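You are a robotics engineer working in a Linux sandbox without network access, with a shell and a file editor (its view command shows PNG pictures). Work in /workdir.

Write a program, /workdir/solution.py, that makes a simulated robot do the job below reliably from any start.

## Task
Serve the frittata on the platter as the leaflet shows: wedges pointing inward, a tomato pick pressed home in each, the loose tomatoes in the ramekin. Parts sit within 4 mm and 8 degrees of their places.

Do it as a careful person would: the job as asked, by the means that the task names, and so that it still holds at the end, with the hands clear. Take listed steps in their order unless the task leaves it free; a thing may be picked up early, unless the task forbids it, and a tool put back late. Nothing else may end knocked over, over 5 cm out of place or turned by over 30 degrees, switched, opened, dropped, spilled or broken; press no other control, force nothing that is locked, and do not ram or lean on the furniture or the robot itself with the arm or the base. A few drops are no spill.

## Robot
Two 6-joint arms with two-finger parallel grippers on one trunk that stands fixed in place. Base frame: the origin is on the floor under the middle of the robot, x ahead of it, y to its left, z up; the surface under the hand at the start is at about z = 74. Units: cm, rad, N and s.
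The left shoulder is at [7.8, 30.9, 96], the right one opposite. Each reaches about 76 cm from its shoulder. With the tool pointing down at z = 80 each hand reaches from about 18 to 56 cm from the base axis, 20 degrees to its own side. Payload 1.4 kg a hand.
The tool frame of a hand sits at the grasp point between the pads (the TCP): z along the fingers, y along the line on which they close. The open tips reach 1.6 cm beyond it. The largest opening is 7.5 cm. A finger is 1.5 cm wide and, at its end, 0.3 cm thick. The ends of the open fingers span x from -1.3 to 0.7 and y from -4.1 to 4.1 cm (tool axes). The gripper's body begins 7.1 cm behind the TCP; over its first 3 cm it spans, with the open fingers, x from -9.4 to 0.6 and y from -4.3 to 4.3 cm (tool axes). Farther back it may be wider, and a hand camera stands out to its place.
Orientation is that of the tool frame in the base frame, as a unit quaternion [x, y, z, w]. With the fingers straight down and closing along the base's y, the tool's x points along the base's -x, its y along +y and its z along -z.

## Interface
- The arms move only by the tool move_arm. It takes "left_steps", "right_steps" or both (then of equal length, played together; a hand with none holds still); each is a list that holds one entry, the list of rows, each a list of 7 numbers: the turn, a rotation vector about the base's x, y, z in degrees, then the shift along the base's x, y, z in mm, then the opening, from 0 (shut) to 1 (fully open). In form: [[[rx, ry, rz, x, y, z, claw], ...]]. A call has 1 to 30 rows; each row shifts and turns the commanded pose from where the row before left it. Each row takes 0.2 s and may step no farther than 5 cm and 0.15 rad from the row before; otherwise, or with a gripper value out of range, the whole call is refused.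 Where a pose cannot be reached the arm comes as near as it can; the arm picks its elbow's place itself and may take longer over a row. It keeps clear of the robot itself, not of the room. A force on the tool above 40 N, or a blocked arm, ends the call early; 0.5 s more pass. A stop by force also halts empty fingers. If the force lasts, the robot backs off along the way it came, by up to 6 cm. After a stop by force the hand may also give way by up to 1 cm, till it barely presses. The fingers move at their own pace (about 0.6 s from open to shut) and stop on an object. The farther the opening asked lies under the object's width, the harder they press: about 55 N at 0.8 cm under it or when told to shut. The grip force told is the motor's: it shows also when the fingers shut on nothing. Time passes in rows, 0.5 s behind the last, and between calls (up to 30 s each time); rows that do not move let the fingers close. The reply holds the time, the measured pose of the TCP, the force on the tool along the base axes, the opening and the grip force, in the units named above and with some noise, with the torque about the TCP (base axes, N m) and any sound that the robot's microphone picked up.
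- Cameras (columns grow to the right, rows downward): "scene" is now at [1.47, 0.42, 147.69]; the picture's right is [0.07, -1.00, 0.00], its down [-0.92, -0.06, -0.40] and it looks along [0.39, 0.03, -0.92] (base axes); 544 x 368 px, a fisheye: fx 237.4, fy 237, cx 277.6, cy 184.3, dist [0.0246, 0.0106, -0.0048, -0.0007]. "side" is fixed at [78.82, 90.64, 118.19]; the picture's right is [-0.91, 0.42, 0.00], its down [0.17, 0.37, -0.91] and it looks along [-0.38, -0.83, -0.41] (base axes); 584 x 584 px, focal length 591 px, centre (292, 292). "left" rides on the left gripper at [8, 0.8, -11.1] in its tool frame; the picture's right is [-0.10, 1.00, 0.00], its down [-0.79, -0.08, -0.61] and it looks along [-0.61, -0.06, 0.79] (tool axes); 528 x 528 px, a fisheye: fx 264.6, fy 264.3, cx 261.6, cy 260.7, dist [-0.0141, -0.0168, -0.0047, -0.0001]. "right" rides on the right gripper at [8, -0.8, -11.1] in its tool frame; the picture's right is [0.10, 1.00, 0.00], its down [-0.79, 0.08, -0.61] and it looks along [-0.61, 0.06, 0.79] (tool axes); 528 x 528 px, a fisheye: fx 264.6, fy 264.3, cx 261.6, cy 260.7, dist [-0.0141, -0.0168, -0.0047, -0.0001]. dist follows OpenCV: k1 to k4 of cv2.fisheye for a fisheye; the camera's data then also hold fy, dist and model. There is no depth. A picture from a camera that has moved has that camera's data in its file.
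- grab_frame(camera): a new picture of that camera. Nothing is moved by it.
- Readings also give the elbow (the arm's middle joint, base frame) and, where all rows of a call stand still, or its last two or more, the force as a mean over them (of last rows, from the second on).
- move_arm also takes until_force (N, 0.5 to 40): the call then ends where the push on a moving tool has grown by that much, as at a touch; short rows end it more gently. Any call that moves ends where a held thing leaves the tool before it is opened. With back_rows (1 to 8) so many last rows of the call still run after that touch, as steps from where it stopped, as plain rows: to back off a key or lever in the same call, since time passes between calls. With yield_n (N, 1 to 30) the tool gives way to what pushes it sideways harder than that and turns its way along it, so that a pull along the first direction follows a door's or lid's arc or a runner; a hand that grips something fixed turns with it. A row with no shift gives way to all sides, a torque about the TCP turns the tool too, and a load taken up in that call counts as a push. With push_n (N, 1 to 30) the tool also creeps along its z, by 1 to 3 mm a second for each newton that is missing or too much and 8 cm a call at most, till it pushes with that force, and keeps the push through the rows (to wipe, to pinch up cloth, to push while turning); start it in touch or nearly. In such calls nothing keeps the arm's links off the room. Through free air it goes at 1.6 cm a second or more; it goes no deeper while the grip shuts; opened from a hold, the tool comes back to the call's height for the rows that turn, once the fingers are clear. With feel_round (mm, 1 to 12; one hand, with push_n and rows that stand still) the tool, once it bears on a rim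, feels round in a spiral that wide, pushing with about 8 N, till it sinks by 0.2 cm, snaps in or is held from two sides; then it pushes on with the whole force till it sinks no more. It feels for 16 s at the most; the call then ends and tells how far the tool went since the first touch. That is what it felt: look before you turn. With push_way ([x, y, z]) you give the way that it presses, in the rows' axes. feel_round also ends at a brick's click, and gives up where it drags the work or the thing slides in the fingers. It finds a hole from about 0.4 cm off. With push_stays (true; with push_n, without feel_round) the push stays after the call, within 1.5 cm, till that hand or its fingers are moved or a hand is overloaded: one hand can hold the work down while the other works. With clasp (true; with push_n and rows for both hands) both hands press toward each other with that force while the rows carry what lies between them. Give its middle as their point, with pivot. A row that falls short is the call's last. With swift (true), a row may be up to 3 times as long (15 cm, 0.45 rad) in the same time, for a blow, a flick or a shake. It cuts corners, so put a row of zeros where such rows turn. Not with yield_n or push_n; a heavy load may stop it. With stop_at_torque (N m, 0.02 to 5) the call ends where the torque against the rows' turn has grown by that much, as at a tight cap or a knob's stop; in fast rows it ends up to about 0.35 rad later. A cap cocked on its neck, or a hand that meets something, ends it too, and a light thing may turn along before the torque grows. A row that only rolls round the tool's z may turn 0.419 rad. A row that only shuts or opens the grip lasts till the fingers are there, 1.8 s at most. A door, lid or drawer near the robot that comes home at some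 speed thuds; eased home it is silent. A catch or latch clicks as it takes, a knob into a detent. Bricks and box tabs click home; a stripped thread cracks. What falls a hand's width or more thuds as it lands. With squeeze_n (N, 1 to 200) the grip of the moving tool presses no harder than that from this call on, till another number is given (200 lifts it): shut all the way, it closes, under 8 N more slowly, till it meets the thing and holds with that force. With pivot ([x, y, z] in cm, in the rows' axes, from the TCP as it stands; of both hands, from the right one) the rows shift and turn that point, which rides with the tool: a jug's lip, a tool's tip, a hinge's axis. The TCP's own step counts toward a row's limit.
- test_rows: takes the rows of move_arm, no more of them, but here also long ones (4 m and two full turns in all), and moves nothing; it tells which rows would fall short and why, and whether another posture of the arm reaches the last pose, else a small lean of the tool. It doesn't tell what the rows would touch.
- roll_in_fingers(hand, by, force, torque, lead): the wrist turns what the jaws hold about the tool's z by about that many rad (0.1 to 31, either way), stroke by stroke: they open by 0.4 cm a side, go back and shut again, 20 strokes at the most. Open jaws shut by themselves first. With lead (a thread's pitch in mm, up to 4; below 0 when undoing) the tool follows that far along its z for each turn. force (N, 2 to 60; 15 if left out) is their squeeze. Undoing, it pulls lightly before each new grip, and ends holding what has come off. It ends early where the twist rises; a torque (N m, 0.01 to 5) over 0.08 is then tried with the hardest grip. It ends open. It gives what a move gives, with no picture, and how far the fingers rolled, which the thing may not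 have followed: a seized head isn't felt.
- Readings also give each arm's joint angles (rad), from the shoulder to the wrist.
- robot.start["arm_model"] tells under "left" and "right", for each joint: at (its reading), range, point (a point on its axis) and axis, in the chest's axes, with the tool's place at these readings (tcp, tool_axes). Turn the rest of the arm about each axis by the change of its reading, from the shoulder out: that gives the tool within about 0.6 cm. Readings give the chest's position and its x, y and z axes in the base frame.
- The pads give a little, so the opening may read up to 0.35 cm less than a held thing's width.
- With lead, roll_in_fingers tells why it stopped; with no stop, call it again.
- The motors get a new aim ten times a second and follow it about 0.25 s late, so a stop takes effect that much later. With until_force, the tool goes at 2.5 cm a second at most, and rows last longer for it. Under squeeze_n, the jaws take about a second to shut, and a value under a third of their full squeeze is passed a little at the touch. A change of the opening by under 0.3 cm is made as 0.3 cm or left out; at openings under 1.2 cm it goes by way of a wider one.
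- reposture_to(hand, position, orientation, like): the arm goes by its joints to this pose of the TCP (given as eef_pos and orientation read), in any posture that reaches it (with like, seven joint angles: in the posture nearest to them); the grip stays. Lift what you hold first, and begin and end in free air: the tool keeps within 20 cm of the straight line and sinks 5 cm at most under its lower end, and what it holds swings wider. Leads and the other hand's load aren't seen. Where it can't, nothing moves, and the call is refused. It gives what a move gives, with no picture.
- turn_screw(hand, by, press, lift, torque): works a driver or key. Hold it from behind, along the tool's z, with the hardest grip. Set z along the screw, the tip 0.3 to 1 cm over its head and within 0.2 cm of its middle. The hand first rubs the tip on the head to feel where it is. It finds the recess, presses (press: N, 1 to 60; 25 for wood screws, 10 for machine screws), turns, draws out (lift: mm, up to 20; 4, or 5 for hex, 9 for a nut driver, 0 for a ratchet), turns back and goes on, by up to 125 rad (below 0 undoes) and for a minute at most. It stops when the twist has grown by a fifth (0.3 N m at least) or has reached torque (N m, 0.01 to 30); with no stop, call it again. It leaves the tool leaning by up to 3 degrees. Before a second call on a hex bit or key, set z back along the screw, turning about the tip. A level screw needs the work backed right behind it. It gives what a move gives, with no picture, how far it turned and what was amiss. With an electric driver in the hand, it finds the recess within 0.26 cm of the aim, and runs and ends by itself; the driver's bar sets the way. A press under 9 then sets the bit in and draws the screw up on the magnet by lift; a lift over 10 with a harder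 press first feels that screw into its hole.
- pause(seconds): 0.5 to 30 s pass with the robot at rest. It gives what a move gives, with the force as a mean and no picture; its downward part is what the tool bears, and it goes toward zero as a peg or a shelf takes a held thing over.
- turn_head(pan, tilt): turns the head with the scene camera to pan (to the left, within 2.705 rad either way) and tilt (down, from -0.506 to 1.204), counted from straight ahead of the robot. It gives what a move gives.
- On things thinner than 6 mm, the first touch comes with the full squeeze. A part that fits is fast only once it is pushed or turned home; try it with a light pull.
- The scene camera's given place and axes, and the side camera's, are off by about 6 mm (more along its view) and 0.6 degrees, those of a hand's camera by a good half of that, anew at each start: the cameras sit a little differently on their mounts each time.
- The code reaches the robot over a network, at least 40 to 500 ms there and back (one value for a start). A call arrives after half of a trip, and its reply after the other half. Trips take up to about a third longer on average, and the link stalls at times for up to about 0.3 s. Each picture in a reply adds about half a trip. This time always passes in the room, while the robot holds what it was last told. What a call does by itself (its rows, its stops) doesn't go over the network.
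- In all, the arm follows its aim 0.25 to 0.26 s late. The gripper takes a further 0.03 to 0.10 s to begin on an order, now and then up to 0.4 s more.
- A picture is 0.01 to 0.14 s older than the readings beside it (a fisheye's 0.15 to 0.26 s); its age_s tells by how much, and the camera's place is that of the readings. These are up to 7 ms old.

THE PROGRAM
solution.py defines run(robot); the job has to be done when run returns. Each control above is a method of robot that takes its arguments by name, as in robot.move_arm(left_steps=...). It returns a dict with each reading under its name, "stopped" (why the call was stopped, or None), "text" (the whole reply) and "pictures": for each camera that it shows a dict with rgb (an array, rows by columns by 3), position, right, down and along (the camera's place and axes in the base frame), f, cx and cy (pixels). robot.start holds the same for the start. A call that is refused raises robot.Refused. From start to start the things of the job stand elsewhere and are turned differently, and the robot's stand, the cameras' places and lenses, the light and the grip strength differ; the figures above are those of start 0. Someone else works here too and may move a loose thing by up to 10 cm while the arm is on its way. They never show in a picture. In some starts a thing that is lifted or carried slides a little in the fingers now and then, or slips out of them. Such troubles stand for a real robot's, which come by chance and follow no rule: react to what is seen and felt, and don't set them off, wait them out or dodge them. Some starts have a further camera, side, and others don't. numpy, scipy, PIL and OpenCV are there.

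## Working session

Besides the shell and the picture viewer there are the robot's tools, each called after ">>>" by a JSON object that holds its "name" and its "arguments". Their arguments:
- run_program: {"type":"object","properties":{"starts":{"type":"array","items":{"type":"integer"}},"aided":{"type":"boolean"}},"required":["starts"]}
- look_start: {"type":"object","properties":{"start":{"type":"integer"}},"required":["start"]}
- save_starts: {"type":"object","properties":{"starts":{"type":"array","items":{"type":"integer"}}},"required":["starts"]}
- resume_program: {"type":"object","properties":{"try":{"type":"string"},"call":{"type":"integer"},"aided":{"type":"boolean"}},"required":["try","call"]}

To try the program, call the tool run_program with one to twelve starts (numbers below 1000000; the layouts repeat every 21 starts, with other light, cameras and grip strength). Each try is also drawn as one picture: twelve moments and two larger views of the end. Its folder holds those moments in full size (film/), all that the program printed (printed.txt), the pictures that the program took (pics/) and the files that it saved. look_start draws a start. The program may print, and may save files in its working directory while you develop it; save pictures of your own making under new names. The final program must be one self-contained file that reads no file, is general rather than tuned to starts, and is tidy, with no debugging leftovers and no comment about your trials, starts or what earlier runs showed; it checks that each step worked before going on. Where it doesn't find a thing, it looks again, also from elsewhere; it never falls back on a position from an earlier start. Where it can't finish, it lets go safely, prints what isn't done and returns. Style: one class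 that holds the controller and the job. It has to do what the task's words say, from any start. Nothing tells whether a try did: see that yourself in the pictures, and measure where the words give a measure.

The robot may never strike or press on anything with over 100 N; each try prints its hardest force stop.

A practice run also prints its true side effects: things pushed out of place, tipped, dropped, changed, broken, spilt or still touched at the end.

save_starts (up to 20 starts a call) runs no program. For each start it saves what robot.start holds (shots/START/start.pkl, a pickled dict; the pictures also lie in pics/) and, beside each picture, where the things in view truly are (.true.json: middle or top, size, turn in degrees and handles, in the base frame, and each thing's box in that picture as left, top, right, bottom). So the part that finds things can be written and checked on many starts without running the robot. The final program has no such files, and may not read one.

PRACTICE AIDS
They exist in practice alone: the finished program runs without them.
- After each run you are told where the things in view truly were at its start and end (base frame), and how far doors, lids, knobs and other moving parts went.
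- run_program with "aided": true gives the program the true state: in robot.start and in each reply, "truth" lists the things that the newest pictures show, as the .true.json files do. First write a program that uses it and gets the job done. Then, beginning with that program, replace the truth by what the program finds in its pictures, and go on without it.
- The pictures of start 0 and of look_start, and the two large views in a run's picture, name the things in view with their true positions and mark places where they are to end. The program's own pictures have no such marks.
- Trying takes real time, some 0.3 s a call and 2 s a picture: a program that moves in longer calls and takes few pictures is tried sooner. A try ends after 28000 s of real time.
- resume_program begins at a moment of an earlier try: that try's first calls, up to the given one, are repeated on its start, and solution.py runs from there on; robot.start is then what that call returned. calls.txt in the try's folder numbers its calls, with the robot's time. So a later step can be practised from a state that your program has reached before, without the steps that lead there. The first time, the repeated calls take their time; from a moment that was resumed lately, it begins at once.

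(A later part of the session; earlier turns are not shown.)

```bash
cd /workdir; cat src/h_job.py src/z_run.py
```

```text
    # ------------------------------------------------------------ the job

    def best_grasp(self, arm, things, places, limit):
        """A good grasp on one of the things, the nearest first; `places` tells for each where it is to go."""
        options = []
        for thing in things:
            grasp = plan_grasp(self.scene, arm, thing, places(thing), limit)
            if grasp:
                grasp.cost += 1.5 * thing.tries
                options.append(grasp)
                if grasp.cost < 1.5:
                    break
        return min(options, key=lambda grasp: grasp.cost, default=None)

    def fetch(self, arm, kind, places):
        """Takes up a thing of this kind; where none can be taken as it lies, makes one handier. Tells whether the hand holds one."""
        things = sorted(self.all(kind, home=False), key=lambda thing: norm(pos(thing.pose) - pos(self.platter.pose)))
        things = self.strays(kind)[:1] or things
        grasp = self.best_grasp(arm, [thing for thing in things if not on_its_side(thing)], lambda thing: places, 7)
        if grasp is None:
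            self.make_handy(arm, things)
        return bool(grasp) and self.take_up(grasp)

    def make_handy(self, user, things):
        """Moves one of the things to a free place near the arm that is to use it, or else gives one a push."""
        for wedge in filter(on_its_side, things):
            self.find_hole(user, wedge)
        options = []
        for arm in (user, self.other(user)):
            if all(grasp.cost > 3 for grasp in options):
                options += filter(None, [self.best_grasp(arm, things, lambda thing: spare_places(self.scene, arm, user, thing), 20)])
        if options:
            grasp = min(options, key=lambda grasp: grasp.cost)
            if self.take_up(grasp):
                self.lay_aside(grasp.arm, user)
            return
        for thing in things:
            push = plan_shove(self.scene, user, thing) if thing.kind == "wedge" else None
            if push:
                return self.shove(user, thing, push)
        self.lose(things[0])
        raise RuntimeError("no %s can be reached" % things[0].kind)

    def find_hole(self, arm, wedge):
        """Looks at both faces of a wedge on its side, and turns its model so that the face with the hole is its top."""
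        flips, views = pose(about(0, FLIPS), np.zeros(3)), []
        for face in wedge.pose @ flips:
            self.travel(arm, viewpoint(self.scene, arm, apply(face, HOLE), (), unit(face[:3, 2] + 0.6 * UP), (4, 7)))
            views.append(self.look(arm))
        self.refit(views, [wedge], [wedge])
        depths = [hole_depth(views, face, but(self.scene.things, wedge)) for face in wedge.pose @ flips]
        wedge.pose, wedge.hole_seen = wedge.pose @ flips[np.argmax(depths)], np.ptp(depths) > 0.15

    def clear(self, things):
        """Lays one of these things aside; tells whether there was any."""
        for thing in things:
            if thing.tries < 4:
                thing.tries += 1
                self.make_handy(self.left if thing.kind == "wedge" else self.right, [thing])
                return True
        return False

    def bring_platter(self, goal):
        """Takes one step toward having the platter at a place."""
        lane = np.linspace(pos(self.platter.pose), goal, 12)
        beside = [thing for thing in self.all(*ORDER) if not rides(self.platter, thing)]
        if not self.clear(thing for thing in beside if in_the_way(thing, lane)):
            self.slide_platter(goal)
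            for thing in beside:
                if rim_gap(thing, lane) < 0.3:
                    self.lose(thing)

    def strays(self, *kinds):
        """The things of these kinds that lie on or against the platter, but not in their place."""
        return [thing for thing in self.all(*kinds, home=False) if rim_gap(thing, pos(self.platter.pose)) < 0.3]

    def serve(self, kind):
        ahead, aside, _ = pos(self.platter.pose) - self.scene.lane[-1]
        if not -4 < ahead < 2.5 or abs(aside) > 3.5:
            self.bring_platter(self.scene.lane[-1])
        elif not self.clear(self.strays(*ORDER[ORDER.index(kind) + 1:])):
            getattr(self, "serve_" + kind)()

    def serve_ramekin(self):
        if self.fetch(self.right, "ramekin", ramekin_places(self.platter)):
            self.set_down(self.right, lambda: ramekin_places(self.platter), [self.platter])

    def serve_tomato(self):
        ramekin = self.all("ramekin", home=True)[0]
        if self.fetch(self.right, "tomato", None):
            self.set_down(self.right, lambda: tomato_places(self.right, self.platter, ramekin, self.all("tomato")), [ramekin])

    def serve_wedge(self):
        """Fills the slot in which a wedge lies amiss, or else the farthest empty one."""
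        spots, strays = pos(slots(self.platter)), self.strays("wedge")[:1]
        costs = norm(spots - pos(strays[0].pose)) if strays else -norm(spots - self.left.base)
        for wedge in but(self.all("wedge"), *strays):
            costs[distance_to(wedge, spots) < 2.2] = np.inf

        def places():
            return choice(slots(self.platter)[[costs.argmin()]])

        if np.isinf(costs.min()):
            self.make_handy(self.left, strays)
        elif self.fetch(self.left, "wedge", places()):
            self.set_down(self.left, places, [self.platter])

    def bare_wedges(self):
        return [wedge for wedge in self.all("wedge", home=True) if not pierced(wedge)]

    def serve_pick(self):
        arm = self.right
        wedge = max(self.bare_wedges(), key=lambda wedge: norm(pos(wedge.pose) - arm.base))
        if self.fetch(arm, "pick", None):
            self.pivot(arm)
            self.pierce(arm, wedge)

    def take_stock(self):
        """Marks what is in its place; a thing is set anew for less than would undo that mark."""
        for pick, wedge in itertools.product(self.all("pick"), self.all("wedge")):
            if norm(pos(pick.pose) - apply(wedge.pose, PICK_SEAT)) < 0.3:
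                self.scene.things, wedge.parts = but(self.scene.things, pick), PIERCED_WEDGE
        for kind in ORDER:
            for thing in self.all(kind):
                thing.home = in_place(self.scene.things, self.platter, thing, 0.2 + 0.04 * thing.tries + 0.12 * thing.home)

    def search(self, kind):
        self.searches[kind] += 1
        self.survey()

    def check(self):
        self.inspect(self.right, self.platter, 3)
        self.checked = True

    def next_step(self):
        """The name of the first thing that is still to be done and has not failed too often, and the method for it."""
        self.take_stock()
        ready = {"ramekin": True, "tomato": self.all("ramekin", home=True), "wedge": True, "pick": self.bare_wedges()}
        for kind in ORDER:
            if ready[kind] and self.failures[kind] < PATIENCE:
                if self.all(kind, home=False):
                    return kind, lambda: self.serve(kind)
                if missing(self.scene.things, kind) and self.searches[kind] < 2:
                    return kind, lambda: self.search(kind)
        return (None, None) if self.checked or self.failures["check"] >= PATIENCE else ("check", self.check)

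    def recover(self):
        """Frees the hands after a step went wrong, and looks for whatever got lost."""
        for arm in self.arms:
            if arm.load and (arm.gap < 0.4 * arm.grip or arm.squeeze < 0.5):
                self.lose_load(arm)
            if not arm.load and arm.squeeze > 0.5 and arm.gap > 0.1:
                self.fingers(arm, arm.gap + 1.4)
            if clearance(self.scene, arm, true_angles(arm)[None], arm.gap, load_points(arm))[0] < 1.5:
                self.rise(arm)
        for arm in self.arms:
            if arm.load:
                self.lay_aside(arm, arm)
        while self.lost:
            thing = self.lost.pop()
            if missing(self.scene.things, thing.kind):
                self.seek(thing)

    def step(self):
        """Does the next step; tells whether there was one."""
        name = "recovery"
        try:
            if self.failures[name] < PATIENCE and (self.troubled or self.lost):
                self.recover()
            self.troubled = False
            name, action = (None, None) if any(arm.load for arm in self.arms) else self.next_step()
            if name:
                self.checked = False
                action()
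        except (RuntimeError, ValueError, self.robot.Refused) as trouble:
            print("trying again:", trouble)
            self.failures[name] += 1
            self.troubled = True
        return name is not None

    def begin(self):
        self.survey()
        self.scene.lane = np.linspace(pos(self.platter.pose), workplace(self.scene, self.arms, self.platter), 12)

    def withdraw(self, arm):
        """Lowers and lets go of whatever the hand still holds, and takes the hand away."""
        try:
            if arm.load:
                height = apply(true_pose(arm), load_points(arm))[:, 2].min() - TABLE
                self.line(arm, shifted(true_pose(arm), -height * UP), touching=True)
                self.let_go(arm, arm.gap + 1.5)
            self.park(arm)
        except (RuntimeError, self.robot.Refused) as trouble:
            print("the %s hand is not clear: %s" % (arm.name, trouble))

    def report(self):
        served = Counter(thing.kind for thing in self.all(*ORDER, home=True))
        served["pick"] = sum(map(pierced, self.scene.things))
        undone = ["%s (%d of %d)" % (kind, COUNTS[kind] - served[kind], COUNTS[kind]) for kind in ORDER if served[kind] < COUNTS[kind]]
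        print("not in place: " + ", ".join(undone) if undone else "the frittata is served")

    def do_job(self):
        try:
            self.begin()
            for _ in range(MOST_STEPS):
                if not self.step():
                    break
        except (RuntimeError, self.robot.Refused) as trouble:
            print("giving up:", trouble)
        for arm in self.arms:
            self.withdraw(arm)
        self.report()


def run(robot):
    FrittataServer(robot).do_job()
```

```bash
cd /workdir; sed -n 340,412p src/a_geometry.py
```

```text
FINGER_PARTS = [(side, convex([[x, side * y, z] for z, front, back, thick in rows for x in (front, back) for y in (0, thick)]))
                for side in (1, -1) for rows in (FINGER[:4], FINGER[3:6], FINGER[5:] * [1, 1, 0.6, 1])]
FINGER_EDGES = np.array([[np.interp(-z, -FINGER[:, 0], FINGER[:, i]), 0, z] for i in (1, 2) for z in np.arange(1.6, -2.5, -0.1)])
PALM_PARTS = [prism([(-9.4, -4.5), (-9.4, 4.5), (0.9, 4.5), (0.9, -4.5)], -10, -6.5), prism(ring(3.2, 0, 12)[:, :2] - [4.4, 0], -20, -8)]


def hand_spheres():
    """The hand as rows of x, y, z, radius, and the side to which each one moves as the fingers open."""
    rows = []
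    for z in np.r_[1.6:-1:-0.5, -1.5:-7:-1.0]:
        front, back, thick = (np.interp(-z, -FINGER[:, 0], FINGER[:, i]) for i in (1, 2, 3))
        for x in np.linspace(back, front, 2 + int((front - back) / (0.8 if z > -1 else 1.5))):
            rows += [(x, side * y, z, 0 if z > -1 else 0.15, side) for side in (1, -1) for y in (0, thick)]
    rows += [(x, y, z, 1.2, 0) for x, y, z in zip(*grid(np.linspace(-8.4, -0.2, 6), np.linspace(-3.5, 3.5, 5), [-7.4, -9.3]))]
    rows += [(-4.4, 0, z, 3.6, 0) for z in (-11.5, -14, -16.5)] + [(x, 0, -12, 1.2, 0) for x in (0, 2, 4, 6)]
    return np.array(rows + [(8.9, y, -12, 1.7, 0) for y in (-0.8, 0.8)])


HAND = hand_spheres()


def hand_points(tool, gap, spheres=HAND):
    return apply(tool, spheres[:, :3] + np.multiply.outer(np.multiply.outer(gap, spheres[:, 4] / 2), [0, 1, 0]))


def true_angles(arm, reading=None, way=None):
    reading, way = (arm.reading, arm.way) if reading is None else (reading, way)
    return reading + joint_flaws(arm.flaws, joint_loads(arm, reading), way) + arm.slack


def true_pose(arm):
    return tool_pose(arm, true_angles(arm))


def hand_parts(tool, gap):
    fingers = [(part, tool @ pose(np.eye(3), [0, side * gap / 2, 0])) for side, part in FINGER_PARTS]
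    return fingers + [(part, tool) for part in PALM_PARTS]


def link_spheres(arm, q):
    """Centres and radii of spheres that fill the arm's links."""
    shoulder, elbow, end, wrist, _ = skeleton(arm, q)
    spans = [(shoulder, elbow, (0.4, 0.6, 0.8, 1.0), 5.0), (elbow, end, (0.2, 0.4, 0.6, 0.8), 4.8), (end, wrist, (0, 0.6), 4.2)]
    return (np.stack([a + t * (b - a) for a, b, steps, _ in spans for t in steps], -2),
            np.array([radius for _, _, steps, radius in spans for _ in steps]))


def arm_spheres(arm, q):
    """A coarse hull of a whole arm, to keep the two arms apart."""
    links, radii = link_spheres(arm, q)
    hand = [[-4.4, 0, -14], [-4.2, 0, -7], [-1, 0, -1], [7, 0, -12]]
    return np.concatenate([links, apply(tool_pose(arm, q), hand)], -2), np.r_[radii, 5, 7.5, 5, 4]


def distance_to(thing, points):
    """Signed distance from points to a thing, good up to a few cm."""
    local = apply(inverse(thing.pose), points)
    if thing.kind in SECTIONS:
        flat, out = np.c_[norm(local[:, :2]), local[:, 2]], []
        for r0, z0, r1, z1, thick in SECTIONS[thing.kind]:
            offset, span = flat - [r0, z0], np.array([r1 - r0, z1 - z0])
            out.append(norm(offset - np.outer(np.clip(offset @ span / (span @ span), 0, 1), span)) - thick)
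        if thing.kind == "platter":
            aside = flat[:, 0] * np.sin(wrap(heading(local), SECTOR))
            out.append(norm(np.c_[aside, flat[:, 0] - np.clip(flat[:, 0], 4, 14), np.maximum(flat[:, 1] - 0.95, 0)]) - 0.25)
        return np.min(out, 0)
    return np.min([norm(local - part.middle) - part.radius if part.radius
                   else (local @ part.planes[:, :3].T + part.planes[:, 3]).max(1) for part in thing.parts], 0)


def parts_of(things):
    return [(part, thing.pose) for thing in things for part in thing.parts]
```

```bash
cd /workdir; cat dev/wrap_dev.py; cat dev/s47.py; cat rs.sh lg.sh; cat dev/k8.py
```

```text
import pickle, copy, os, json, time, glob, traceback, sys
np.set_printoptions(precision=2, suppress=True, linewidth=220)
DBG = None
def dbg(*a):
    print(*a, file=DBG, flush=True)
class Counting:
    def __init__(s, robot, n): s.r, s.n, s.start, s.Refused, s.truth, s.clock = robot, n, robot.start, robot.Refused, [], 0
    def __getattr__(s, name):
        f = getattr(s.r, name)
        def call(**k):
            r = f(**k); s.n += 1; s.clock = r.get("clock", s.clock)
            if r.get("truth"): s.truth = r["truth"]
            for ln in r["text"].split("\n"):
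                if name != "grab_frame" and not ln.startswith(('clock', 'left_', 'right_', 'chest', 'head pan', 'left joints allow', 'right joints allow', 'stops so far')): dbg('   TEXT', s.n, ln[:200])
            return r
        return call
def yawd(T): return round(float(np.degrees(heading(T[:3, 0]))), 1)
class Dev(FrittataServer):
    def say(s, *a): dbg('[%d %.0fs]' % (s.robot.n, s.robot.clock), *a)
    def truth_of(s, t):
        m = [u for u in s.robot.truth if u['name'].split()[-1] == t.kind]
        if not m: return ''
        u = min(m, key=lambda u: norm(np.array(u['centre']) - pos(t.pose)))
        return 'true %s %s/%s' % (u['centre'], u['yaw'], u['tilt'])
    def overlay(s, view, tag):
        k = 1.5; im = cv2.resize((255 * (view.rgb[..., ::-1] / 255.) ** .75).astype(np.uint8), None, fx=k, fy=k, interpolation=cv2.INTER_CUBIC)
        for t in s.scene.things + [a.load for a in s.arms if a.load]:
            for part in t.parts:
                P, _ = outline(part, apply(inverse(t.pose), pos(view.eye)))
                for p in project(view, apply(t.pose, P))[::2]: cv2.circle(im, tuple(np.int32((p.clip(-999, 2000) * k - .5) * 16)), 12, (255, 255, 0), -1, cv2.LINE_AA, 4)
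        os.makedirs('ov', exist_ok=True); cv2.imwrite('ov/%04d_%s.jpg' % (s.robot.n, tag), im)
    def observe(s, arm, focus=(), loose=(), *a, **k):
        before = [t.pose for t in focus]; held = arm.held; s.seen = None
        state = copy.deepcopy(dict(arms=s.arms, things=s.scene.things, focus=focus, loose=loose, platter=s.platter))
        try: return super().observe(arm, focus, loose, *a, **k)
        finally:
            v = s.seen; s.overlay(v, arm.name[0])
            os.makedirs('obs', exist_ok=True); pickle.dump((state, arm.name, s.pic, s.robot.truth), open('obs/%04d.pkl' % s.robot.n, 'wb'))
            s.say('  obs', arm.name[0], 'slack', v.slack * 1e3, *['| %s %s %s d%s m%.2f/%d %s' % (t.kind, pos(t.pose), yawd(t.pose), twist_to(b, t.pose) * [57, 57, 57, 1, 1, 1], t.match, t.due, s.truth_of(t)) for t, b in zip(focus, before)],
                  *(['| HELD %s at %s d%s m%.2f/%d b%.0f %s' % (pos(arm.held), pos(true_pose(arm) @ arm.held), twist_to(held, arm.held) * [57, 57, 57, 1, 1, 1], arm.load.match, arm.load.due, np.degrees(tip_angle(arm.held)), s.truth_of(arm.load))] if arm.load else []))
    def inspect(s, arm, thing, *a):
        b = thing.pose; s.views = []; s.pics = []; state = copy.deepcopy(dict(arms=s.arms, things=s.scene.things, platter=s.platter, thing=thing))
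        try: super().inspect(arm, thing, *a)
        finally:
            os.makedirs('ins', exist_ok=True); pickle.dump((state, arm.name, s.pics, [v.way for v in s.views], s.robot.truth), open('ins/%04d.pkl' % s.robot.n, 'wb'))
            for i, v in enumerate(s.views): s.overlay(v, 'i%d' % i)
            L = inverse(s.platter.pose) @ thing.pose; k = (np.floor(heading(pos(L)) / SECTOR) + .5) * SECTOR
            s.say('  INSPECT', thing.kind, 'd', twist_to(b, thing.pose) * [57, 57, 57, 1, 1, 1], 'm%.2f/%d' % (thing.match, thing.due), 'local', pos(L) @ about(2, k) - [9.08, 0, 2.1] if thing.kind == 'wedge' else pos(L), '%.0f' % np.degrees(wrap(heading(L[:3, 0]) - k)), 'platter', pos(s.platter.pose), yawd(s.platter.pose), 'elev', [round(np.degrees(np.arcsin(unit(pos(v.eye) - pos(thing.pose))[2]))) for v in s.views]); s.views = []
    def sight_pick(s, arm):
        b = arm.held; s.views = []; s.pics = []; state = copy.deepcopy(dict(arms=s.arms, things=s.scene.things))
        try: super().sight_pick(arm)
        finally:
            arm.load.pose = s.views[0].tool @ arm.held; v = s.views[1]; v.slack = v.arm.slack; v.tool, v.eye = mounted(v, v.arm.flaws)
            for i, v in enumerate(s.views): s.overlay(v, 's%d' % i)
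            os.makedirs('two', exist_ok=True); pickle.dump((state, s.pics, s.robot.truth), open('two/%04d.pkl' % s.robot.n, 'wb'))
            s.say('  SIGHT', pos(arm.held), 'b%.0f->%.0f' % tuple(np.degrees([tip_angle(b), tip_angle(arm.held)])), 'y%.2f' % arm.held[1, 2], 'at', pos(arm.load.pose), 'tilt %.0f' % np.degrees(np.arccos(arm.load.pose[2, 2])), s.truth_of(arm.load), 'hs', v.slack * 1e3)
    def line(s, arm, goal, *a, **k):
        super().line(arm, goal, *a, **k)
        if arm.load and arm.load.kind == 'pick': s.say('  line lack', pos(goal @ arm.held) - pos(true_pose(arm) @ arm.held), s.reply[arm.name + '_ft_force'])
    def look(s, arm):
        s.pic = s.robot.grab_frame(camera=arm.name)["pictures"][arm.name]; s.pics = getattr(s, 'pics', [])[-4:] + [s.pic]; s.seen = make_view(s.pic, arm, s.other(arm)); arm.reading = s.seen.reading; s.views = getattr(s, 'views', [])[-4:] + [s.seen]; return s.seen
    def follow(s, arms, paths, touching=False, **k):
        pre = [dict(hand=a.name, n=s.robot.n, q0=a.reading, c0=a.command, w0=a.way, t0=true_angles(a), goal=np.array(p)[-1], rows=len(p), touching=touching) for a, p in zip(arms, paths)]
        try: super().follow(arms, paths, touching, **k)
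        finally:
            with open('follow.pkl', 'ab') as f:
                for a, d in zip(arms, pre): pickle.dump(dict(d, q1=a.reading, c1=a.command, w1=a.way, t1=true_angles(a), F=s.reply[a.name + '_ft_force'], loads=joint_loads(a, a.reading)), f)
    def send(s, arms, commands, **k):
        r = super().send(arms, commands, **k)
        if getattr(s, 'pressing', 0): a = arms[0]; s.say('  press', s.reply[a.name + '_ft_force'], apply(true_pose(a), pos(a.held)))
        if getattr(s, 'verbose', 0):
            a = arms[0]; J = jacobian(a, a.reading, FINGERTIP); dq = a.command - a.reading
            s.say('   send', a.name[0], apply(true_pose(a), FINGERTIP), 'dq', dq * 1e3, 'F', np.linalg.lstsq(J[:3].T, dq * STIFFNESS, rcond=None)[0], s.reply[a.name + '_ft_force'], a.gap)
        return r
    def settle(s, arm, goal, *a, **k):
        n = s.robot.n; super().settle(arm, goal, *a, **k); p = a[1] if len(a) > 1 else PAD; s.say('  settle', arm.name[0], s.robot.n - n, apply(goal, p) - apply(true_pose(arm), p))
    def fingers(s, arm, gap, *a):
        super().fingers(arm, gap, *a); s.say('  fingers %.2f' % gap, *a, (arm.gap, arm.squeeze))
    def find_hole(s, arm, wedge):
        s.views = []
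        try: super().find_hole(arm, wedge)
        finally:
            for i, v in enumerate(s.views): s.overlay(v, 'h%d' % i)
            s.say('  HOLE', [hole_depth(s.views, wedge.pose @ pose(about(0, a), np.zeros(3)), but(s.scene.things, wedge)) for a in FLIPS], wedge.hole_seen, wedge.pose[:3, 2], 'm%.2f' % wedge.match)
    def press_home(s, arm):
        s.pressing = True
        try: super().press_home(arm)
        finally: s.pressing = False
    def take_up(s, g):
        R = rot(g.tool) @ DOWNWARD; bank = np.arcsin(R[2, 1]); yaw = heading(R[:, 1]) - np.pi / 2; m = (about(2, yaw) @ about(0, bank)).T @ R
        s.say('TAKE', g.arm.name, g.thing.kind, pos(g.thing.pose), 'gap %.1f cost %.1f' % (g.gap, g.cost), 'ybt', np.degrees([wrap(yaw), bank, np.arctan2(m[2, 0], m[0, 0])]).round(), 'at', apply(inverse(g.thing.pose) @ g.tool, PAD), 'I' * g.thing.inspected); return super().take_up(g)
    def choose_release(s, arm, places):
        r = super().choose_release(arm, places); s.say('  release', pos(r.frame), yawd(r.frame), 'gap %.1f cost %.1f' % (r.gap, r.cost)); return r
    def tr(s, tag=''):
        s.robot.grab_frame(camera='scene'); T = s.robot.truth; p = [u for u in T if 'platter' in u['name']][0]; a = np.radians(p['yaw'] + 90); out = []
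        for u in T:
            d = np.array(u['centre']) - p['centre']
            if 'wedge' in u['name'] and norm(d[:2]) < 13:
                k = int(np.floor((heading(d) - a) / SECTOR)) % 6; mid = (k + .5) * SECTOR + a; out.append((k, *((d @ about(2, mid))[:2] - [9.08, 0]).round(1).tolist(), round(np.degrees(wrap(np.radians(u['yaw']) - mid)))))
        s.say('TR', tag, p['centre'], p['yaw'], sorted(out))
    def save(s):
        for a in s.arms: a.seen = None
        d = {k: v for k, v in vars(s).items() if k not in ('robot', 'seen', 'pic', 'reply', 'views', 'pics')}; d['scene'] = Record(things=s.scene.things, field=None, lane=s.scene.lane); d['reply'] = {k: v for k, v in s.reply.items() if k != 'pictures'}
        if getattr(s, 'field_id', None) != id(s.scene.field):
            s.field_id = id(s.scene.field); s.field_file = d['field_file'] = os.path.abspath('field%d.npy' % s.robot.n); np.save(s.field_file, s.scene.field.astype(np.float16))
        os.makedirs('ck', exist_ok=True); pickle.dump((s.robot.n, d), open('ck/%04d.pkl' % s.robot.n, 'wb'))
for name in ('pivot', 'pierce', 'true_up', 'slide_platter', 'shove', 'seek', 'survey', 'recover', 'lay_aside', 'set_down', 'park'):
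    def make(name):
        def f(s, *a, **k):
            s.say(name.upper()); return getattr(FrittataServer, name)(s, *a, **k)
        return f
    setattr(Dev, name, make(name))
def run(robot):
    global DBG
    DBG = open('dbg.txt', 'w'); cfg = json.load(open('/workdir/dev/cfg.json')); t0 = time.time()
    if robot.start['clock'] > 0.5:
        n, d = pickle.load(open(cfg['resume'], 'rb')); s = Dev.__new__(Dev); vars(s).update(d); s.robot = Counting(robot, n)
        s.checked = False; s.searches = getattr(s, 'searches', Counter())
        s.scene.field = np.load(s.field_file).astype(np.float32); s.field_id = id(s.scene.field)
        for t in s.scene.things: t.parts = PIERCED_WEDGE if pierced(t) else SHAPES[t.kind]
        for t in s.scene.things: t.hole_seen = False; t.inspected = getattr(t, 'inspected', False)
        for a in s.arms: a.midlines = getattr(a, 'midlines', [0.0])
        for a in s.arms: a.rival = arm_spheres(s.other(a), joint_angles(s.other(a), HOME[s.other(a).name]))
        if n == 48: s.scene.lane = np.linspace(pos(s.platter.pose), workplace(s.scene, s.arms, s.platter), 12)
    else:
        s = Dev(Counting(robot, 0)); s.begin(); s.say('found', {k: len(s.all(k)) for k in COUNTS}, pos(s.platter.pose), yawd(s.platter.pose), s.scene.lane[-1])
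    import builtins; old = builtins.print
    def both(*a, **k):
        if 'file' not in k: s.say('PRINT', *a)
        old(*a, **k)
    globals()['print'] = both
    try:
        if cfg.get('script'): exec(open(cfg["script"]).read(), dict(globals(), s=s))
        else:
            for i in range(cfg.get('steps', 200)):
                s.save(); s.say('STEP', i, {k: len(s.all(k, home=True)) for k in ORDER}, sum(map(pierced, s.scene.things)), 'real %.0f' % (time.time() - t0))
                if not s.step(): break
                if sum(s.failures.values()) > cfg.get('fails', 99): break
            s.save(); [s.withdraw(a) for a in s.arms]; s.report(); s.tr('end')
        s.save()
    except Exception:
        dbg(traceback.format_exc()); old(traceback.format_exc()[-700:])
    old('calls', s.robot.n, [len(s.all(k, home=True)) for k in ORDER[:3]], sum(map(pierced, s.scene.things)), 'real %.0f' % (time.time() - t0))
for i in range(10):
    far=[p for p in s.all('ramekin') if pos(p.pose)[0]>60] or [p for p in s.all('pick') if pos(p.pose)[0]>72]
    if not far: break
    s.save(); s.say('STEP',i,[pos(p.pose) for p in far])
    try: s.make_handy(s.right, far)
    except RuntimeError as e:
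        s.say('PRINT',e); s.troubled=True
    if s.troubled or s.lost:
        s.troubled=False; s.recover()
s.park(s.right)
#!/bin/bash
# rs.sh RUN CALL [steps] [fails] [script]
cd /workdir; f=$(ls -d runs/$1*/ck/$(printf %04d $2).pkl); echo "{\"resume\":\"/workdir/$f\",\"steps\":${3:-200},\"fails\":${4:-2},\"script\":\"$5\"}" > dev/cfg.json; cat dev/cfg.json; ./mk.sh dev
#!/bin/bash
# lg.sh RUN [from call] [to call] [width]
f=$(ls -d /workdir/runs/$1*/dbg.txt | tail -1)
sed 's/slack \[[^]]*\]//; s/  */ /g; s/\[ /[/g; s/ \]/]/g' $f | awk -v a=${2:-0} -v b=${3:-99999} '{ if (match($0,/^\[[0-9]+/)) n=substr($0,2,RLENGTH-1)+0; if (n>=a && n<=b) print }' | cut -c1-${4:-330}
from g4 import *
def ybt(T):
    R = rot(T) @ DOWNWARD; bank = np.arcsin(R[2, 1]); yaw = heading(R[:, 1]) - np.pi / 2; m = (about(2, yaw) @ about(0, bank)).T @ R
    return np.degrees([wrap(yaw), bank, np.arctan2(m[2, 0], m[0, 0])]).round()
for n in map(int,sys.argv[1:]):
    arms,scene=world(n); L,R=arms
    scene.things=[t for t in scene.things if t.kind in FIXTURES or t.kind=='pick']; scene.things[0].pose=pose(np.eye(3),scene.lane[-1])
    for t in [t for t in scene.things if t.kind=='pick' and pos(t.pose)[0]>72]:
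        p0=t.pose
        for e in (0,.5,1,1.5,2):
            t.pose=shifted(p0,e*unit((pos(p0)-R.base)*[1,1,0]))
            g=plan_grasp(scene,R,t,spare_places(scene,R,R,t),30)
            print(n,e,pos(t.pose),'axis',t.pose[:3,2],*((('cost %.1f w %.1f gap %.1f'%(g.cost,g.width,g.gap)),apply(inverse(t.pose)@g.tool,PAD),'rise %.2f'%(apply(g.tool,PAD)-pos(t.pose))[2],ybt(g.tool),'elbow %.2f'%joint_angles(R,g.tool)[2]) if g else ['-']),flush=True)
```

```bash
cd /workdir; for r in 033_start18 043_start16 043_start9 043_start14 043_start6; do echo == $r; ./lg.sh $r | grep "TAKE\|fingers\|PRINT\|held thing" | awk '/TAKE/{printf "\n%s %s: ", $4,$5; n=0; next} /PRINT|held/{printf " !!%s", substr($0,1,70); next} {n++; if(n<5) {$1="";$2="";$3=""; printf "%s |", $0}}' | sed 's/  */ /g' | cut -c1-190; echo; done
```

```text
== 033_start18

right tomato: 0.0 [(2.2, 6.2)] | 4.0 [(4.0, 0.0)] |
left pick: 0.0 [(2.26, 4.3)] | 4.1 [(4.08, 0.0)] | 0.0 [(0.4, 31.0)] | !! TEXT 96 stopped in row 10 (right hand): the held thing left the tool; 2.0 [(2.0, 0.1)] | !![100 269s] PRINT trying a
right ramekin: 0.0 [(0.4, 19.8)] | 2.2 [(2.22, 0.1)] |
right tomato: 0.0 [(2.22, 5.4)] | 3.4 [(3.42, 0.2)] |
right tomato: 0.0 [(2.24, 5.1)] | 3.4 [(3.42, 0.0)] |
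right tomato: 0.0 [(2.24, 6.3)] | 2.9 [(2.92, 0.1)] |
right tomato: 0.0 [(2.14, 7.4)] | 2.8 [(2.84, 0.1)] |
left wedge: 0.0 [(3.64, 2.6)] | 5.4 [(5.42, 0.1)] |
left wedge: 0.0 [(3.76, 2.6)] | 5.6 [(5.56, 0.1)] |
left wedge: 0.0 [(3.68, 6.3)] | 5.5 [(5.48, 0.1)] |
left wedge: 0.0 [(3.8, 2.1)] | 5.6 [(5.6, 0.1)] |
left wedge: 0.0 [(3.62, 7.4)] | 5.4 [(5.42, 0.0)] |
left wedge: 0.0 [(3.66, 7.5)] | 5.5 [(5.48, 0.0)] |
left wedge: 0.0 [(3.42, 7.0)] | 5.2 [(5.22, 0.0)] |
left wedge: 0.0 [(3.52, 4.7)] | 5.3 [(5.32, 0.1)] |
left wedge: 0.0 [(3.42, 7.5)] | 5.2 [(5.22, 0.1)] |
left wedge: 0.0 [(3.3, 4.5)] | 5.1 [(5.1, 0.2)] |
right pick: 0.0 [(2.24, 5.6)] | 0.0 [(2.16, 18.2)] | 0.0 [(2.18, 7.2)] | 0.0 [(2.12, 20.1)] |
right pick: 0.0 [(2.34, 1.3)] | 0.0 [(2.16, 17.7)] | 4.0 [(3.96, 0.0)] |
right pick: 0.0 [(2.24, 5.6)] | 0.0 [(2.16, 18.0)] | 0.0 [(2.2, 7.2)] | 0.0 [(2.14, 19.6)] |
left wedge: 0.0 [(3.68, 7.4)] | 5.5 [(5.48, 0.0)] |
right pick: 0.0 [(2.24, 5.7)] | 0.0 [(2.1, 18.2)] | 0.0 [(2.16, 6.7)] | 0.0 [(2.06, 18.9)] |
right pick: 0.0 [(2.24, 4.8)] | 0.0 [(2.16, 18.7)] | 4.0 [(3.96, 0.0)] |
right pick: 0.0 [(2.46, 6.2)] | 4.3 [(4.26, 0.0)] |
right pick: 0.0 [(2.24, 6.2)] | 0.0 [(2.16, 19.6)] | 0.0 [(2.24, 6.5)] | 0.0 [(2.16, 19.7)] |

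== 043_start16

left wedge: 5.02 (5.04, 2.4) | 0.00 14 (4.89, 8.2) | 6.69 (6.7, 0.2) |
right pick: 2.31 (2.33, 1.8) | 4.13 (4.14, 0.0) | 0.00 30 (0.44, 29.1) | !! TEXT 99 stopped in row 10 (right hand): the held thing left the tool; 2.00 (1.99, 0.0) | !![103 277s] PRINT trying
right ramekin: 0.38 (0.44, 6.6) | 0.00 21 (0.4, 23.7) | 2.22 (2.21, 0.0) |
right tomato: 2.33 (2.33, 2.0) | 3.03 (3.04, 0.2) |
right tomato: 2.27 (2.31, 3.0) | 3.01 (3.0, 0.0) |
right tomato: 2.33 (2.33, 1.8) | 3.53 (3.55, 0.0) |
right tomato: 2.27 (2.29, 3.1) | 2.99 (2.98, 0.1) |
left wedge: 5.02 (5.04, 3.5) | 0.00 14 (4.81, 13.0) | 6.61 (6.61, 0.1) |
left wedge: 5.02 (5.04, 2.4) | 0.00 14 (4.81, 12.6) | 6.01 (6.01, 0.0) |
left wedge: 5.02 (5.04, 2.1) | 0.00 14 (4.81, 12.4) | 6.01 (6.01, 0.0) |
left wedge: 5.02 (5.06, 2.2) | 0.00 14 (4.83, 12.4) | 6.63 (6.61, 0.1) |
left wedge: 5.04 (5.06, 1.8) | 0.00 14 (4.81, 12.4) | 6.61 (6.61, 0.1) |
left wedge: !! TEXT 363 stopped in row 1 (left hand): the held thing left the tool; 5.04 (5.04, 2.6) | 0.00 14 (4.81, 11.8) | 6.61 (6.61, 0.1) |
left wedge: 5.02 (5.04, 2.7) | 0.00 14 (4.81, 13.1) | 6.61 (6.61, 0.0) |
left wedge: 5.02 (5.04, 2.0) | 0.00 14 (4.81, 13.1) | 6.61 (6.61, 0.1) |
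left wedge: 5.03 (5.04, 1.8) | 0.00 14 (4.81, 12.5) | 6.61 (6.61, 0.2) |
left wedge: 5.02 (5.04, 1.9) | 0.00 14 (4.81, 12.2) | 6.61 (6.61, 0.1) |
left wedge: !! TEXT 478 stopped in row 1 (left hand): the held thing left the tool; 5.04 (5.04, 2.2) | 0.00 14 (4.81, 12.0) | 6.61 (6.61, 0.1) |
left wedge: 5.02 (5.04, 2.2) | 0.00 14 (4.81, 12.4) | 6.61 (6.61, 0.1) |
left wedge: 5.02 (5.04, 1.8) | 0.00 14 (4.81, 12.9) | 6.61 (6.61, 0.1) |
left wedge: 5.02 (5.04, 2.9) | 0.00 14 (4.83, 12.7) | 6.03 (6.03, 0.1) |
left wedge: 4.95 (5.0, 4.1) | 0.00 14 (4.87, 10.0) | 6.67 (6.68, 0.0) |
left wedge: 4.98 (5.04, 3.3) | 0.00 14 (4.87, 8.6) | 6.67 (6.68, 0.0) |
left wedge: 5.00 (5.04, 4.4) | 0.00 14 (4.94, 10.0) | 6.74 (6.72, 0.0) |
left wedge: 4.95 (5.0, 4.5) | 0.00 14 (4.85, 9.4) | 6.65 (6.66, 0.0) |
left wedge: 4.98 (5.02, 3.7) | 0.00 14 (4.87, 8.6) | 6.67 (6.68, 0.0) |
left wedge: 2.51 (2.54, 3.4) | 0.00 14 (2.46, 11.7) | 3.66 (3.65, 0.1) |
left wedge: 4.99 (5.02, 4.2) | 0.00 14 (4.89, 10.1) | 6.69 (6.7, 0.1) |
left wedge: 5.00 (5.04, 2.4) | 0.00 14 (4.81, 12.8) | 6.61 (6.61, 0.1) |
left wedge: 5.02 (5.04, 2.2) | 0.00 14 (4.81, 12.9) | 6.61 (6.61, 0.0) |
left wedge: 5.04 (5.04, 2.3) | 0.00 14 (4.81, 12.9) | 6.61 (6.61, 0.0) |
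left wedge: 5.02 (5.04, 2.0) | 0.00 14 (4.81, 12.1) | 6.61 (6.61, 0.1) |
left wedge: 5.03 (5.04, 2.2) | 0.00 14 (4.81, 12.6) | 6.61 (6.61, 0.0) |
left wedge: 5.02 (5.04, 2.1) | 0.00 14 (4.81, 12.7) | 6.61 (6.61, 0.0) |
left wedge: 3.62 (3.61, 0.1) | 3.33 (3.4, 8.8) | 0.00 14 (3.4, 9.3) | 5.20 (5.21, 0.0) |
right pick: 2.31 (2.33, 1.6) | 0.00 21 (2.16, 17.7) | 3.96 (3.97, 0.1) |
right pick: 2.29 (2.31, 3.6) | 0.00 21 (2.16, 17.4) | 3.96 (3.97, 0.0) |
right pick: 2.29 (2.31, 3.1) | 0.00 21 (2.16, 17.2) | 3.96 (3.97, 0.1) |
right pick: 2.29 (2.31, 2.8) | 0.00 21 (2.16, 17.2) | 3.96 (3.97, 0.0) |
right pick: 2.29 (2.31, 2.6) | 0.00 21 (2.16, 16.6) | 3.96 (3.97, 0.1) |
right pick: 2.29 (2.31, 2.6) | 0.00 21 (2.16, 16.0) | 3.96 (3.97, 0.0) | !![1173 2706s] PRINT the frittata is served

== 043_start9

left wedge: 5.03 (5.05, 3.1) | 0.00 14 (4.84, 11.8) | 6.64 (6.64, 0.0) |
left wedge: 4.96 (5.02, 3.7) | 0.00 14 (4.87, 8.8) | 6.67 (6.67, 0.1) |
right tomato: 2.31 (2.35, 2.1) | 4.15 (4.15, 0.0) |
left pick: 2.29 (2.32, 2.3) | 4.12 (4.12, 0.0) | 0.00 30 (0.58, 30.3) | 2.00 (2.03, 0.0) |
right ramekin: 0.36 (0.46, 8.5) | 0.00 21 (0.41, 20.7) | 2.21 (2.23, 0.0) |
right tomato: 2.34 (2.35, 1.5) | 3.05 (3.04, 0.1) |
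right tomato: 2.26 (2.32, 2.4) | 3.52 (3.51, 0.1) |
right tomato: 2.34 (2.35, 1.8) | 3.55 (3.54, 0.0) |
right tomato: 2.26 (2.29, 3.1) | 3.49 (3.51, 0.0) |
left wedge: 4.97 (5.02, 3.2) | 0.00 14 (4.81, 12.1) | 6.61 (6.61, 0.2) |
left wedge: !! TEXT 367 stopped in row 1 (left hand): the held thing left the tool; 5.04 (5.05, 2.0) | 0.00 14 (4.81, 10.3) | 6.61 (6.61, 0.1) |
left wedge: 5.04 (5.05, 2.1) | 0.00 14 (4.81, 11.6) | 6.61 (6.61, 0.0) |
left wedge: 5.04 (5.05, 2.0) | 0.00 14 (4.81, 11.3) | 6.61 (6.61, 0.0) |
left wedge: 5.04 (5.05, 1.4) | 0.00 14 (4.81, 11.4) | 6.61 (6.61, 0.0) |
left wedge: 5.04 (5.05, 2.5) | 0.00 14 (4.84, 10.8) | 6.64 (6.64, 0.0) |
left wedge: 4.97 (4.99, 2.9) | 0.00 14 (4.81, 11.8) | 6.61 (6.61, 0.0) |
left wedge: 5.01 (5.05, 2.2) | 0.00 14 (4.81, 11.2) | 6.61 (6.61, 0.0) |
left wedge: 5.04 (5.05, 1.3) | 0.00 14 (4.81, 11.2) | 6.61 (6.61, 0.0) |
left wedge: 5.04 (5.05, 1.7) | 0.00 14 (4.84, 11.2) | 6.64 (6.64, 0.1) |
left wedge: 5.04 (5.05, 1.3) | 0.00 14 (4.84, 11.0) | 6.64 (6.64, 0.1) |
left wedge: 5.04 (5.05, 2.0) | 0.00 14 (4.81, 11.5) | 6.61 (6.61, 0.1) |
left wedge: 5.04 (5.05, 2.1) | 0.00 14 (4.84, 11.1) | 6.64 (6.64, 0.1) |
left wedge: 4.97 (4.99, 3.2) | 0.00 14 (4.87, 8.9) | 6.67 (6.67, 0.1) |
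left wedge: 5.00 (5.02, 2.4) | 0.00 14 (4.84, 11.8) | 6.64 (6.64, 0.0) |
left wedge: 4.96 (4.99, 3.2) | 0.00 14 (4.78, 12.4) | !![702 1770s] PRINT trying again: the wedge cannot be set down as it is 6.58 (6.58, 0.1) |
left wedge: 5.01 (5.05, 2.0) | 0.00 14 (4.81, 11.8) | 6.61 (6.61, 0.0) |
left wedge: 5.04 (5.05, 2.7) | 0.00 14 (4.81, 11.6) | 6.61 (6.61, 0.1) |
left wedge: 3.13 (3.28, 7.7) | 0.00 14 (3.19, 11.8) | 4.99 (4.99, 0.0) |
left wedge: 5.00 (5.05, 3.5) | 0.00 14 (4.84, 12.0) | 6.64 (6.64, 0.2) |
left wedge: 4.97 (5.02, 3.3) | 0.00 14 (4.9, 8.8) | !![818 2047s] PRINT trying again: the wedge cannot be set down as it is 6.70 (6.73, 0.1) |
left wedge: 5.03 (5.08, 2.4) | 0.00 14 (4.87, 11.9) | 6.67 (6.67, 0.1) |
left wedge: 4.97 (5.02, 2.9) | 0.00 14 (4.81, 11.9) | 6.61 (6.61, 0.0) |
left wedge: !! TEXT 875 stopped in row 1 (left hand): the held thing left the tool; 5.04 (5.05, 2.4) | 0.00 14 (4.84, 11.6) | 6.64 (6.64, 0.0) |
left wedge: 4.96 (5.05, 5.6) | 0.00 14 (4.93, 10.0) | 5.63 (5.63, 0.0) |
left wedge: 4.96 (4.99, 3.4) | 0.00 14 (4.81, 12.3) | 6.61 (6.61, 0.0) |
left wedge: 5.01 (5.05, 2.4) | 0.00 14 (4.81, 11.9) | 6.61 (6.61, 0.1) |
left wedge: 3.64 (3.62, 0.0) | 3.34 (3.42, 4.5) | 0.00 14 (3.31, 11.1) | 5.11 (5.13, 0.1) |
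right pick: 2.31 (2.35, 1.9) | 0.00 21 (2.15, 19.5) | 3.95 (3.97, 0.0) |
left wedge: 5.03 (5.13, 6.1) | 0.00 14 (5.02, 10.1) | 6.22 (6.21, 0.0) |
right pick: !![1109 2777s] PRINT trying again: the pick has shifted
right pick: 2.29 (2.32, 3.3) | !![1122 2815s] PRINT trying again: the pick is not seen in the hand 4.12 (4.12, 0.1) | !![1132 2845s] PRINT trying again: the pick is not where it was
right pick: 2.24 (2.29, 3.6) | 0.00 21 (2.15, 17.8) | 3.95 (3.97, 0.0) |
left pick: 2.32 (2.35, 1.9) | 4.15 (4.15, 0.0) |
right pick: 2.29 (2.32, 2.5) | 0.00 21 (2.15, 19.1) | !![1231 3122s] PRINT trying again: the wedge is not where it was 3.95 (3.97, 0.1) | !![1240 3145s] PRINT trying again: the pick is not w
left wedge: 3.66 (3.71, 3.0) | 0.00 14 (3.57, 8.8) | 5.37 (5.39, 0.0) |
right pick: 2.29 (2.32, 2.1) | 0.00 21 (2.17, 17.8) | 3.97 (3.97, 0.0) |
right pick: 2.29 (2.44, 9.6) | 4.24 (4.26, 0.0) |
right pick: 2.26 (2.32, 2.9) | 0.00 21 (2.15, 19.1) | 3.95 (3.97, 0.0) |
right pick: 2.29 (2.44, 9.5) | 4.24 (4.23, 0.0) |
right pick: 2.26 (2.32, 3.0) | 0.00 21 (2.12, 17.9) | 3.92 (3.92, 0.0) |
right pick: 0.17 (0.12, 51.2) | 1.92 (1.91, 0.1) |
right pick: 2.25 (2.23, 0.6) | 1.95 (2.06, 6.8) | 0.00 21 (2.0, 16.7) | 0.00 3 (2.06, 6.3) |
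left wedge: 5.03 (5.05, 2.3) | 0.00 14 (4.84, 11.8) | 6.64 (6.64, 0.1) |
left wedge: 4.97 (5.02, 3.1) | 0.00 14 (4.87, 8.6) | 6.67 (6.67, 0.0) | !![1596 4081s] PRINT the frittata is served

== 043_start14

right tomato: 2.32 (2.33, 2.2) | 4.13 (4.12, 0.1) | 0.00 30 (0.59, 29.2) | 2.00 (2.01, 0.1) |
right ramekin: 0.43 (0.46, 2.2) | 0.00 21 (0.4, 24.1) | 2.20 (2.19, 0.0) |
right tomato: 2.31 (2.33, 1.7) | 3.53 (3.53, 0.0) |
right tomato: 2.25 (2.28, 3.2) | 3.48 (3.48, 0.0) |
right tomato: 2.30 (2.32, 2.6) | 4.12 (4.12, 0.1) |
right tomato: 2.24 (2.28, 3.7) | 2.98 (2.98, 0.0) |
left wedge: 5.02 (5.04, 2.3) | 0.00 14 (4.81, 13.3) | !! TEXT 190 stopped in row 9 (left hand): the held thing left the tool; !![190 461s] PRINT trying again: stopped in row 9 (left hand): t
left wedge: 5.01 (5.14, 8.2) | 0.00 14 (5.06, 13.0) | 6.86 (6.85, 0.1) |
left wedge: 4.97 (5.0, 3.4) | 0.00 14 (4.87, 9.2) | 6.67 (6.67, 0.0) |
left wedge: 4.99 (5.02, 3.2) | 0.00 14 (4.87, 9.0) | 6.67 (6.67, 0.1) |
left wedge: 4.99 (5.03, 3.3) | 0.00 14 (4.88, 9.0) | 6.68 (6.68, 0.1) |
left wedge: 5.00 (5.03, 3.0) | 0.00 14 (4.9, 9.4) | 6.70 (6.69, 0.1) |
left wedge: 5.01 (5.03, 2.8) | 0.00 14 (4.8, 13.4) | 6.60 (6.6, 0.2) |
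left wedge: 5.02 (5.04, 2.7) | 0.00 14 (4.82, 13.1) | 6.62 (6.62, 0.0) |
left wedge: 4.95 (4.99, 4.8) | 0.00 14 (4.86, 10.0) | 6.66 (6.65, 0.0) |
left wedge: 4.98 (5.02, 3.7) | 0.00 14 (4.87, 9.4) | 6.67 (6.67, 0.1) |
left wedge: 2.49 (2.54, 3.8) | 0.00 14 (2.46, 12.7) | 3.16 (3.16, 0.3) |
left wedge: 4.98 (5.02, 3.7) | 0.00 14 (4.88, 9.0) | 6.68 (6.67, 0.1) |
left wedge: 4.99 (5.02, 2.3) | 0.00 14 (4.87, 8.3) | 6.67 (6.68, 0.1) |
left wedge: 5.00 (5.03, 3.2) | 0.00 14 (4.9, 9.6) | 6.65 (6.65, 0.0) |
left wedge: 4.97 (5.0, 3.9) | 0.00 14 (4.88, 9.5) | 6.68 (6.68, 0.0) |
left wedge: 5.00 (5.12, 8.0) | 0.00 14 (5.05, 13.0) | 6.10 (6.08, 0.1) |
left wedge: 5.00 (5.03, 2.4) | 0.00 14 (4.8, 12.8) | 6.60 (6.6, 0.1) |
left wedge: !![581 1346s] PRINT trying again: the wedge has shifted
left wedge: 5.02 (5.04, 3.0) | 0.00 14 (4.9, 8.5) | 6.70 (6.7, 0.0) |
left wedge: 5.02 (5.04, 2.6) | 0.00 14 (4.81, 13.2) | 6.61 (6.61, 0.1) |
left wedge: !! TEXT 631 stopped in row 1 (left hand): the held thing left the tool; 5.03 (5.05, 2.5) | 0.00 14 (4.82, 13.2) | 6.02 (6.02, 0.1) |
left wedge: 5.04 (5.06, 1.8) | 0.00 14 (4.81, 12.8) | 6.61 (6.61, 0.2) |
left wedge: 5.03 (5.03, 0.7) | 4.75 (4.79, 9.5) | 0.00 14 (4.79, 8.5) | 6.59 (6.58, 0.1) |
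left wedge: 5.00 (5.02, 1.9) | 0.00 14 (4.79, 13.1) | 6.59 (6.57, 0.0) |
right pick: 2.30 (2.33, 3.0) | 0.00 21 (2.19, 17.2) | 3.99 (3.99, 0.0) |
right pick: 2.31 (2.34, 2.7) | 0.00 21 (2.19, 16.9) | 3.99 (3.99, 0.1) |
right pick: 2.31 (2.34, 2.7) | 0.00 21 (2.19, 17.3) | 3.99 (3.99, 0.2) |
right pick: !![864 1999s] PRINT trying again: the pick has shifted
right pick: 2.31 (2.4, 5.8) | 4.16 (4.17, 0.2) |
right pick: !![892 2083s] PRINT trying again: the pick has shifted
right pick: !![898 2100s] PRINT trying again: the pick has shifted
right pick: !![904 2117s] PRINT trying again: the pick has shifted
right pick: 2.29 (2.32, 3.1) | 0.00 21 (2.19, 17.5) | 3.99 (3.99, 0.1) |
right pick: !![959 2262s] PRINT trying again: the pick has shifted
right pick: !![965 2281s] PRINT trying again: the pick has shifted
right pick: !![971 2301s] PRINT trying again: the pick has shifted
right pick: !![977 2321s] PRINT trying again: the pick has shifted
right pick: !![983 2341s] PRINT trying again: the pick has shifted !![984 2347s] PRINT not in place: pick (2 of 6)

== 043_start6

left wedge: 5.02 (5.04, 3.0) | 0.00 14 (4.82, 12.2) | 6.62 (6.62, 0.1) |
right tomato: 2.31 (2.33, 2.3) | 4.13 (4.14, 0.1) |
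right tomato: 2.27 (2.29, 3.0) | 4.09 (4.09, 0.2) | 0.00 30 (0.59, 27.4) | 2.00 (2.0, 0.0) |
right ramekin: 0.44 (0.46, 2.5) | 0.00 21 (0.4, 23.5) | 2.20 (2.2, 0.0) |
right tomato: 2.31 (2.33, 1.9) | 3.53 (3.52, 0.1) |
right tomato: 2.26 (2.29, 3.6) | 3.49 (3.5, 0.0) |
right tomato: 2.31 (2.33, 2.5) | 3.03 (3.04, 0.1) |
right tomato: 2.26 (2.29, 3.5) | 3.49 (3.5, 0.1) |
left wedge: 5.03 (5.06, 1.9) | 0.00 14 (4.8, 12.3) | 6.60 (6.6, 0.0) |
left wedge: 5.01 (5.04, 2.4) | 0.00 14 (4.8, 12.4) | 6.60 (6.6, 0.1) |
left wedge: 5.01 (5.04, 2.1) | 0.00 14 (4.8, 12.6) | 6.60 (6.6, 0.0) |
left wedge: 5.01 (5.04, 1.9) | !! TEXT 303 stopped in row 1 (left hand): the held thing left the tool; 0.00 14 (1.58, 0.2) | 1.80 (1.8, 0.0) | !![319 779s] PRINT trying again: the wedge is n
left wedge: 5.00 (5.04, 2.6) | 0.00 14 (4.8, 12.1) | 6.60 (6.6, 0.1) |
left wedge: 5.01 (5.04, 2.6) | 0.00 14 (4.8, 12.4) | !![366 894s] PRINT trying again: the wedge cannot be set down as it is h 6.60 (6.6, 0.1) |
left wedge: 5.01 (4.93, 6.1) | 0.00 14 (4.82, 10.6) | 6.62 (6.62, 0.0) |
left wedge: 5.03 (5.06, 1.7) | 0.00 14 (4.84, 12.5) | 6.64 (6.62, 0.0) |
left wedge: 4.95 (4.99, 3.8) | 0.00 14 (4.86, 9.1) | !![438 1059s] PRINT trying again: the wedge cannot be set down as it is 6.66 (6.67, 0.1) |
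left wedge: 4.98 (4.93, 6.9) | 0.00 14 (4.84, 11.3) | 6.04 (6.03, 0.1) |
left wedge: 5.04 (5.06, 1.2) | 0.00 14 (4.82, 11.9) | 6.62 (6.62, 0.1) |
left wedge: 5.03 (5.06, 1.8) | 0.00 14 (4.82, 11.5) | 6.62 (6.62, 0.0) |
left wedge: 5.03 (5.04, 1.1) | 4.76 (4.73, 11.2) | 0.00 14 (4.75, 11.9) | 6.55 (6.53, 0.0) |
left wedge: 4.95 (4.99, 1.8) | 0.00 14 (4.75, 12.4) | 6.55 (6.56, 0.1) |
left wedge: 4.98 (4.99, 2.9) | 0.00 14 (4.8, 13.4) | 6.60 (6.6, 0.1) |
left wedge: 5.01 (5.04, 2.8) | 0.00 14 (4.8, 11.8) | 6.60 (6.6, 0.1) |
right pick: 2.30 (2.33, 2.6) | 0.00 21 (2.18, 20.6) | 3.98 (3.98, 0.0) |
right pick: 2.30 (2.33, 3.1) | 0.00 21 (2.18, 20.7) | 3.98 (3.98, 0.1) |
right pick: 2.31 (2.33, 2.8) | 0.00 21 (2.18, 20.8) | 3.98 (3.98, 0.0) |
right pick: !![747 1774s] PRINT trying again: the pick has shifted
right pick: 2.30 (2.33, 2.2) | 0.00 21 (2.18, 21.0) | 3.98 (3.98, 0.0) |
right pick: 2.30 (2.33, 3.7) | 4.13 (4.14, 0.1) |
right pick: !![822 1962s] PRINT trying again: the pick has shifted
right pick: 2.26 (2.31, 3.7) | 0.00 21 (2.18, 20.0) | 3.98 (3.98, 0.1) |
right pick: 2.31 (2.29, 0.0) | 2.01 (1.98, 0.1) | 1.70 (1.78, 0.0) | 1.50 (1.47, 0.0) | !![877 2097s] PRINT trying again: the grip on the pick failed !![884 2116s] PRINT trying again: no pic
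```

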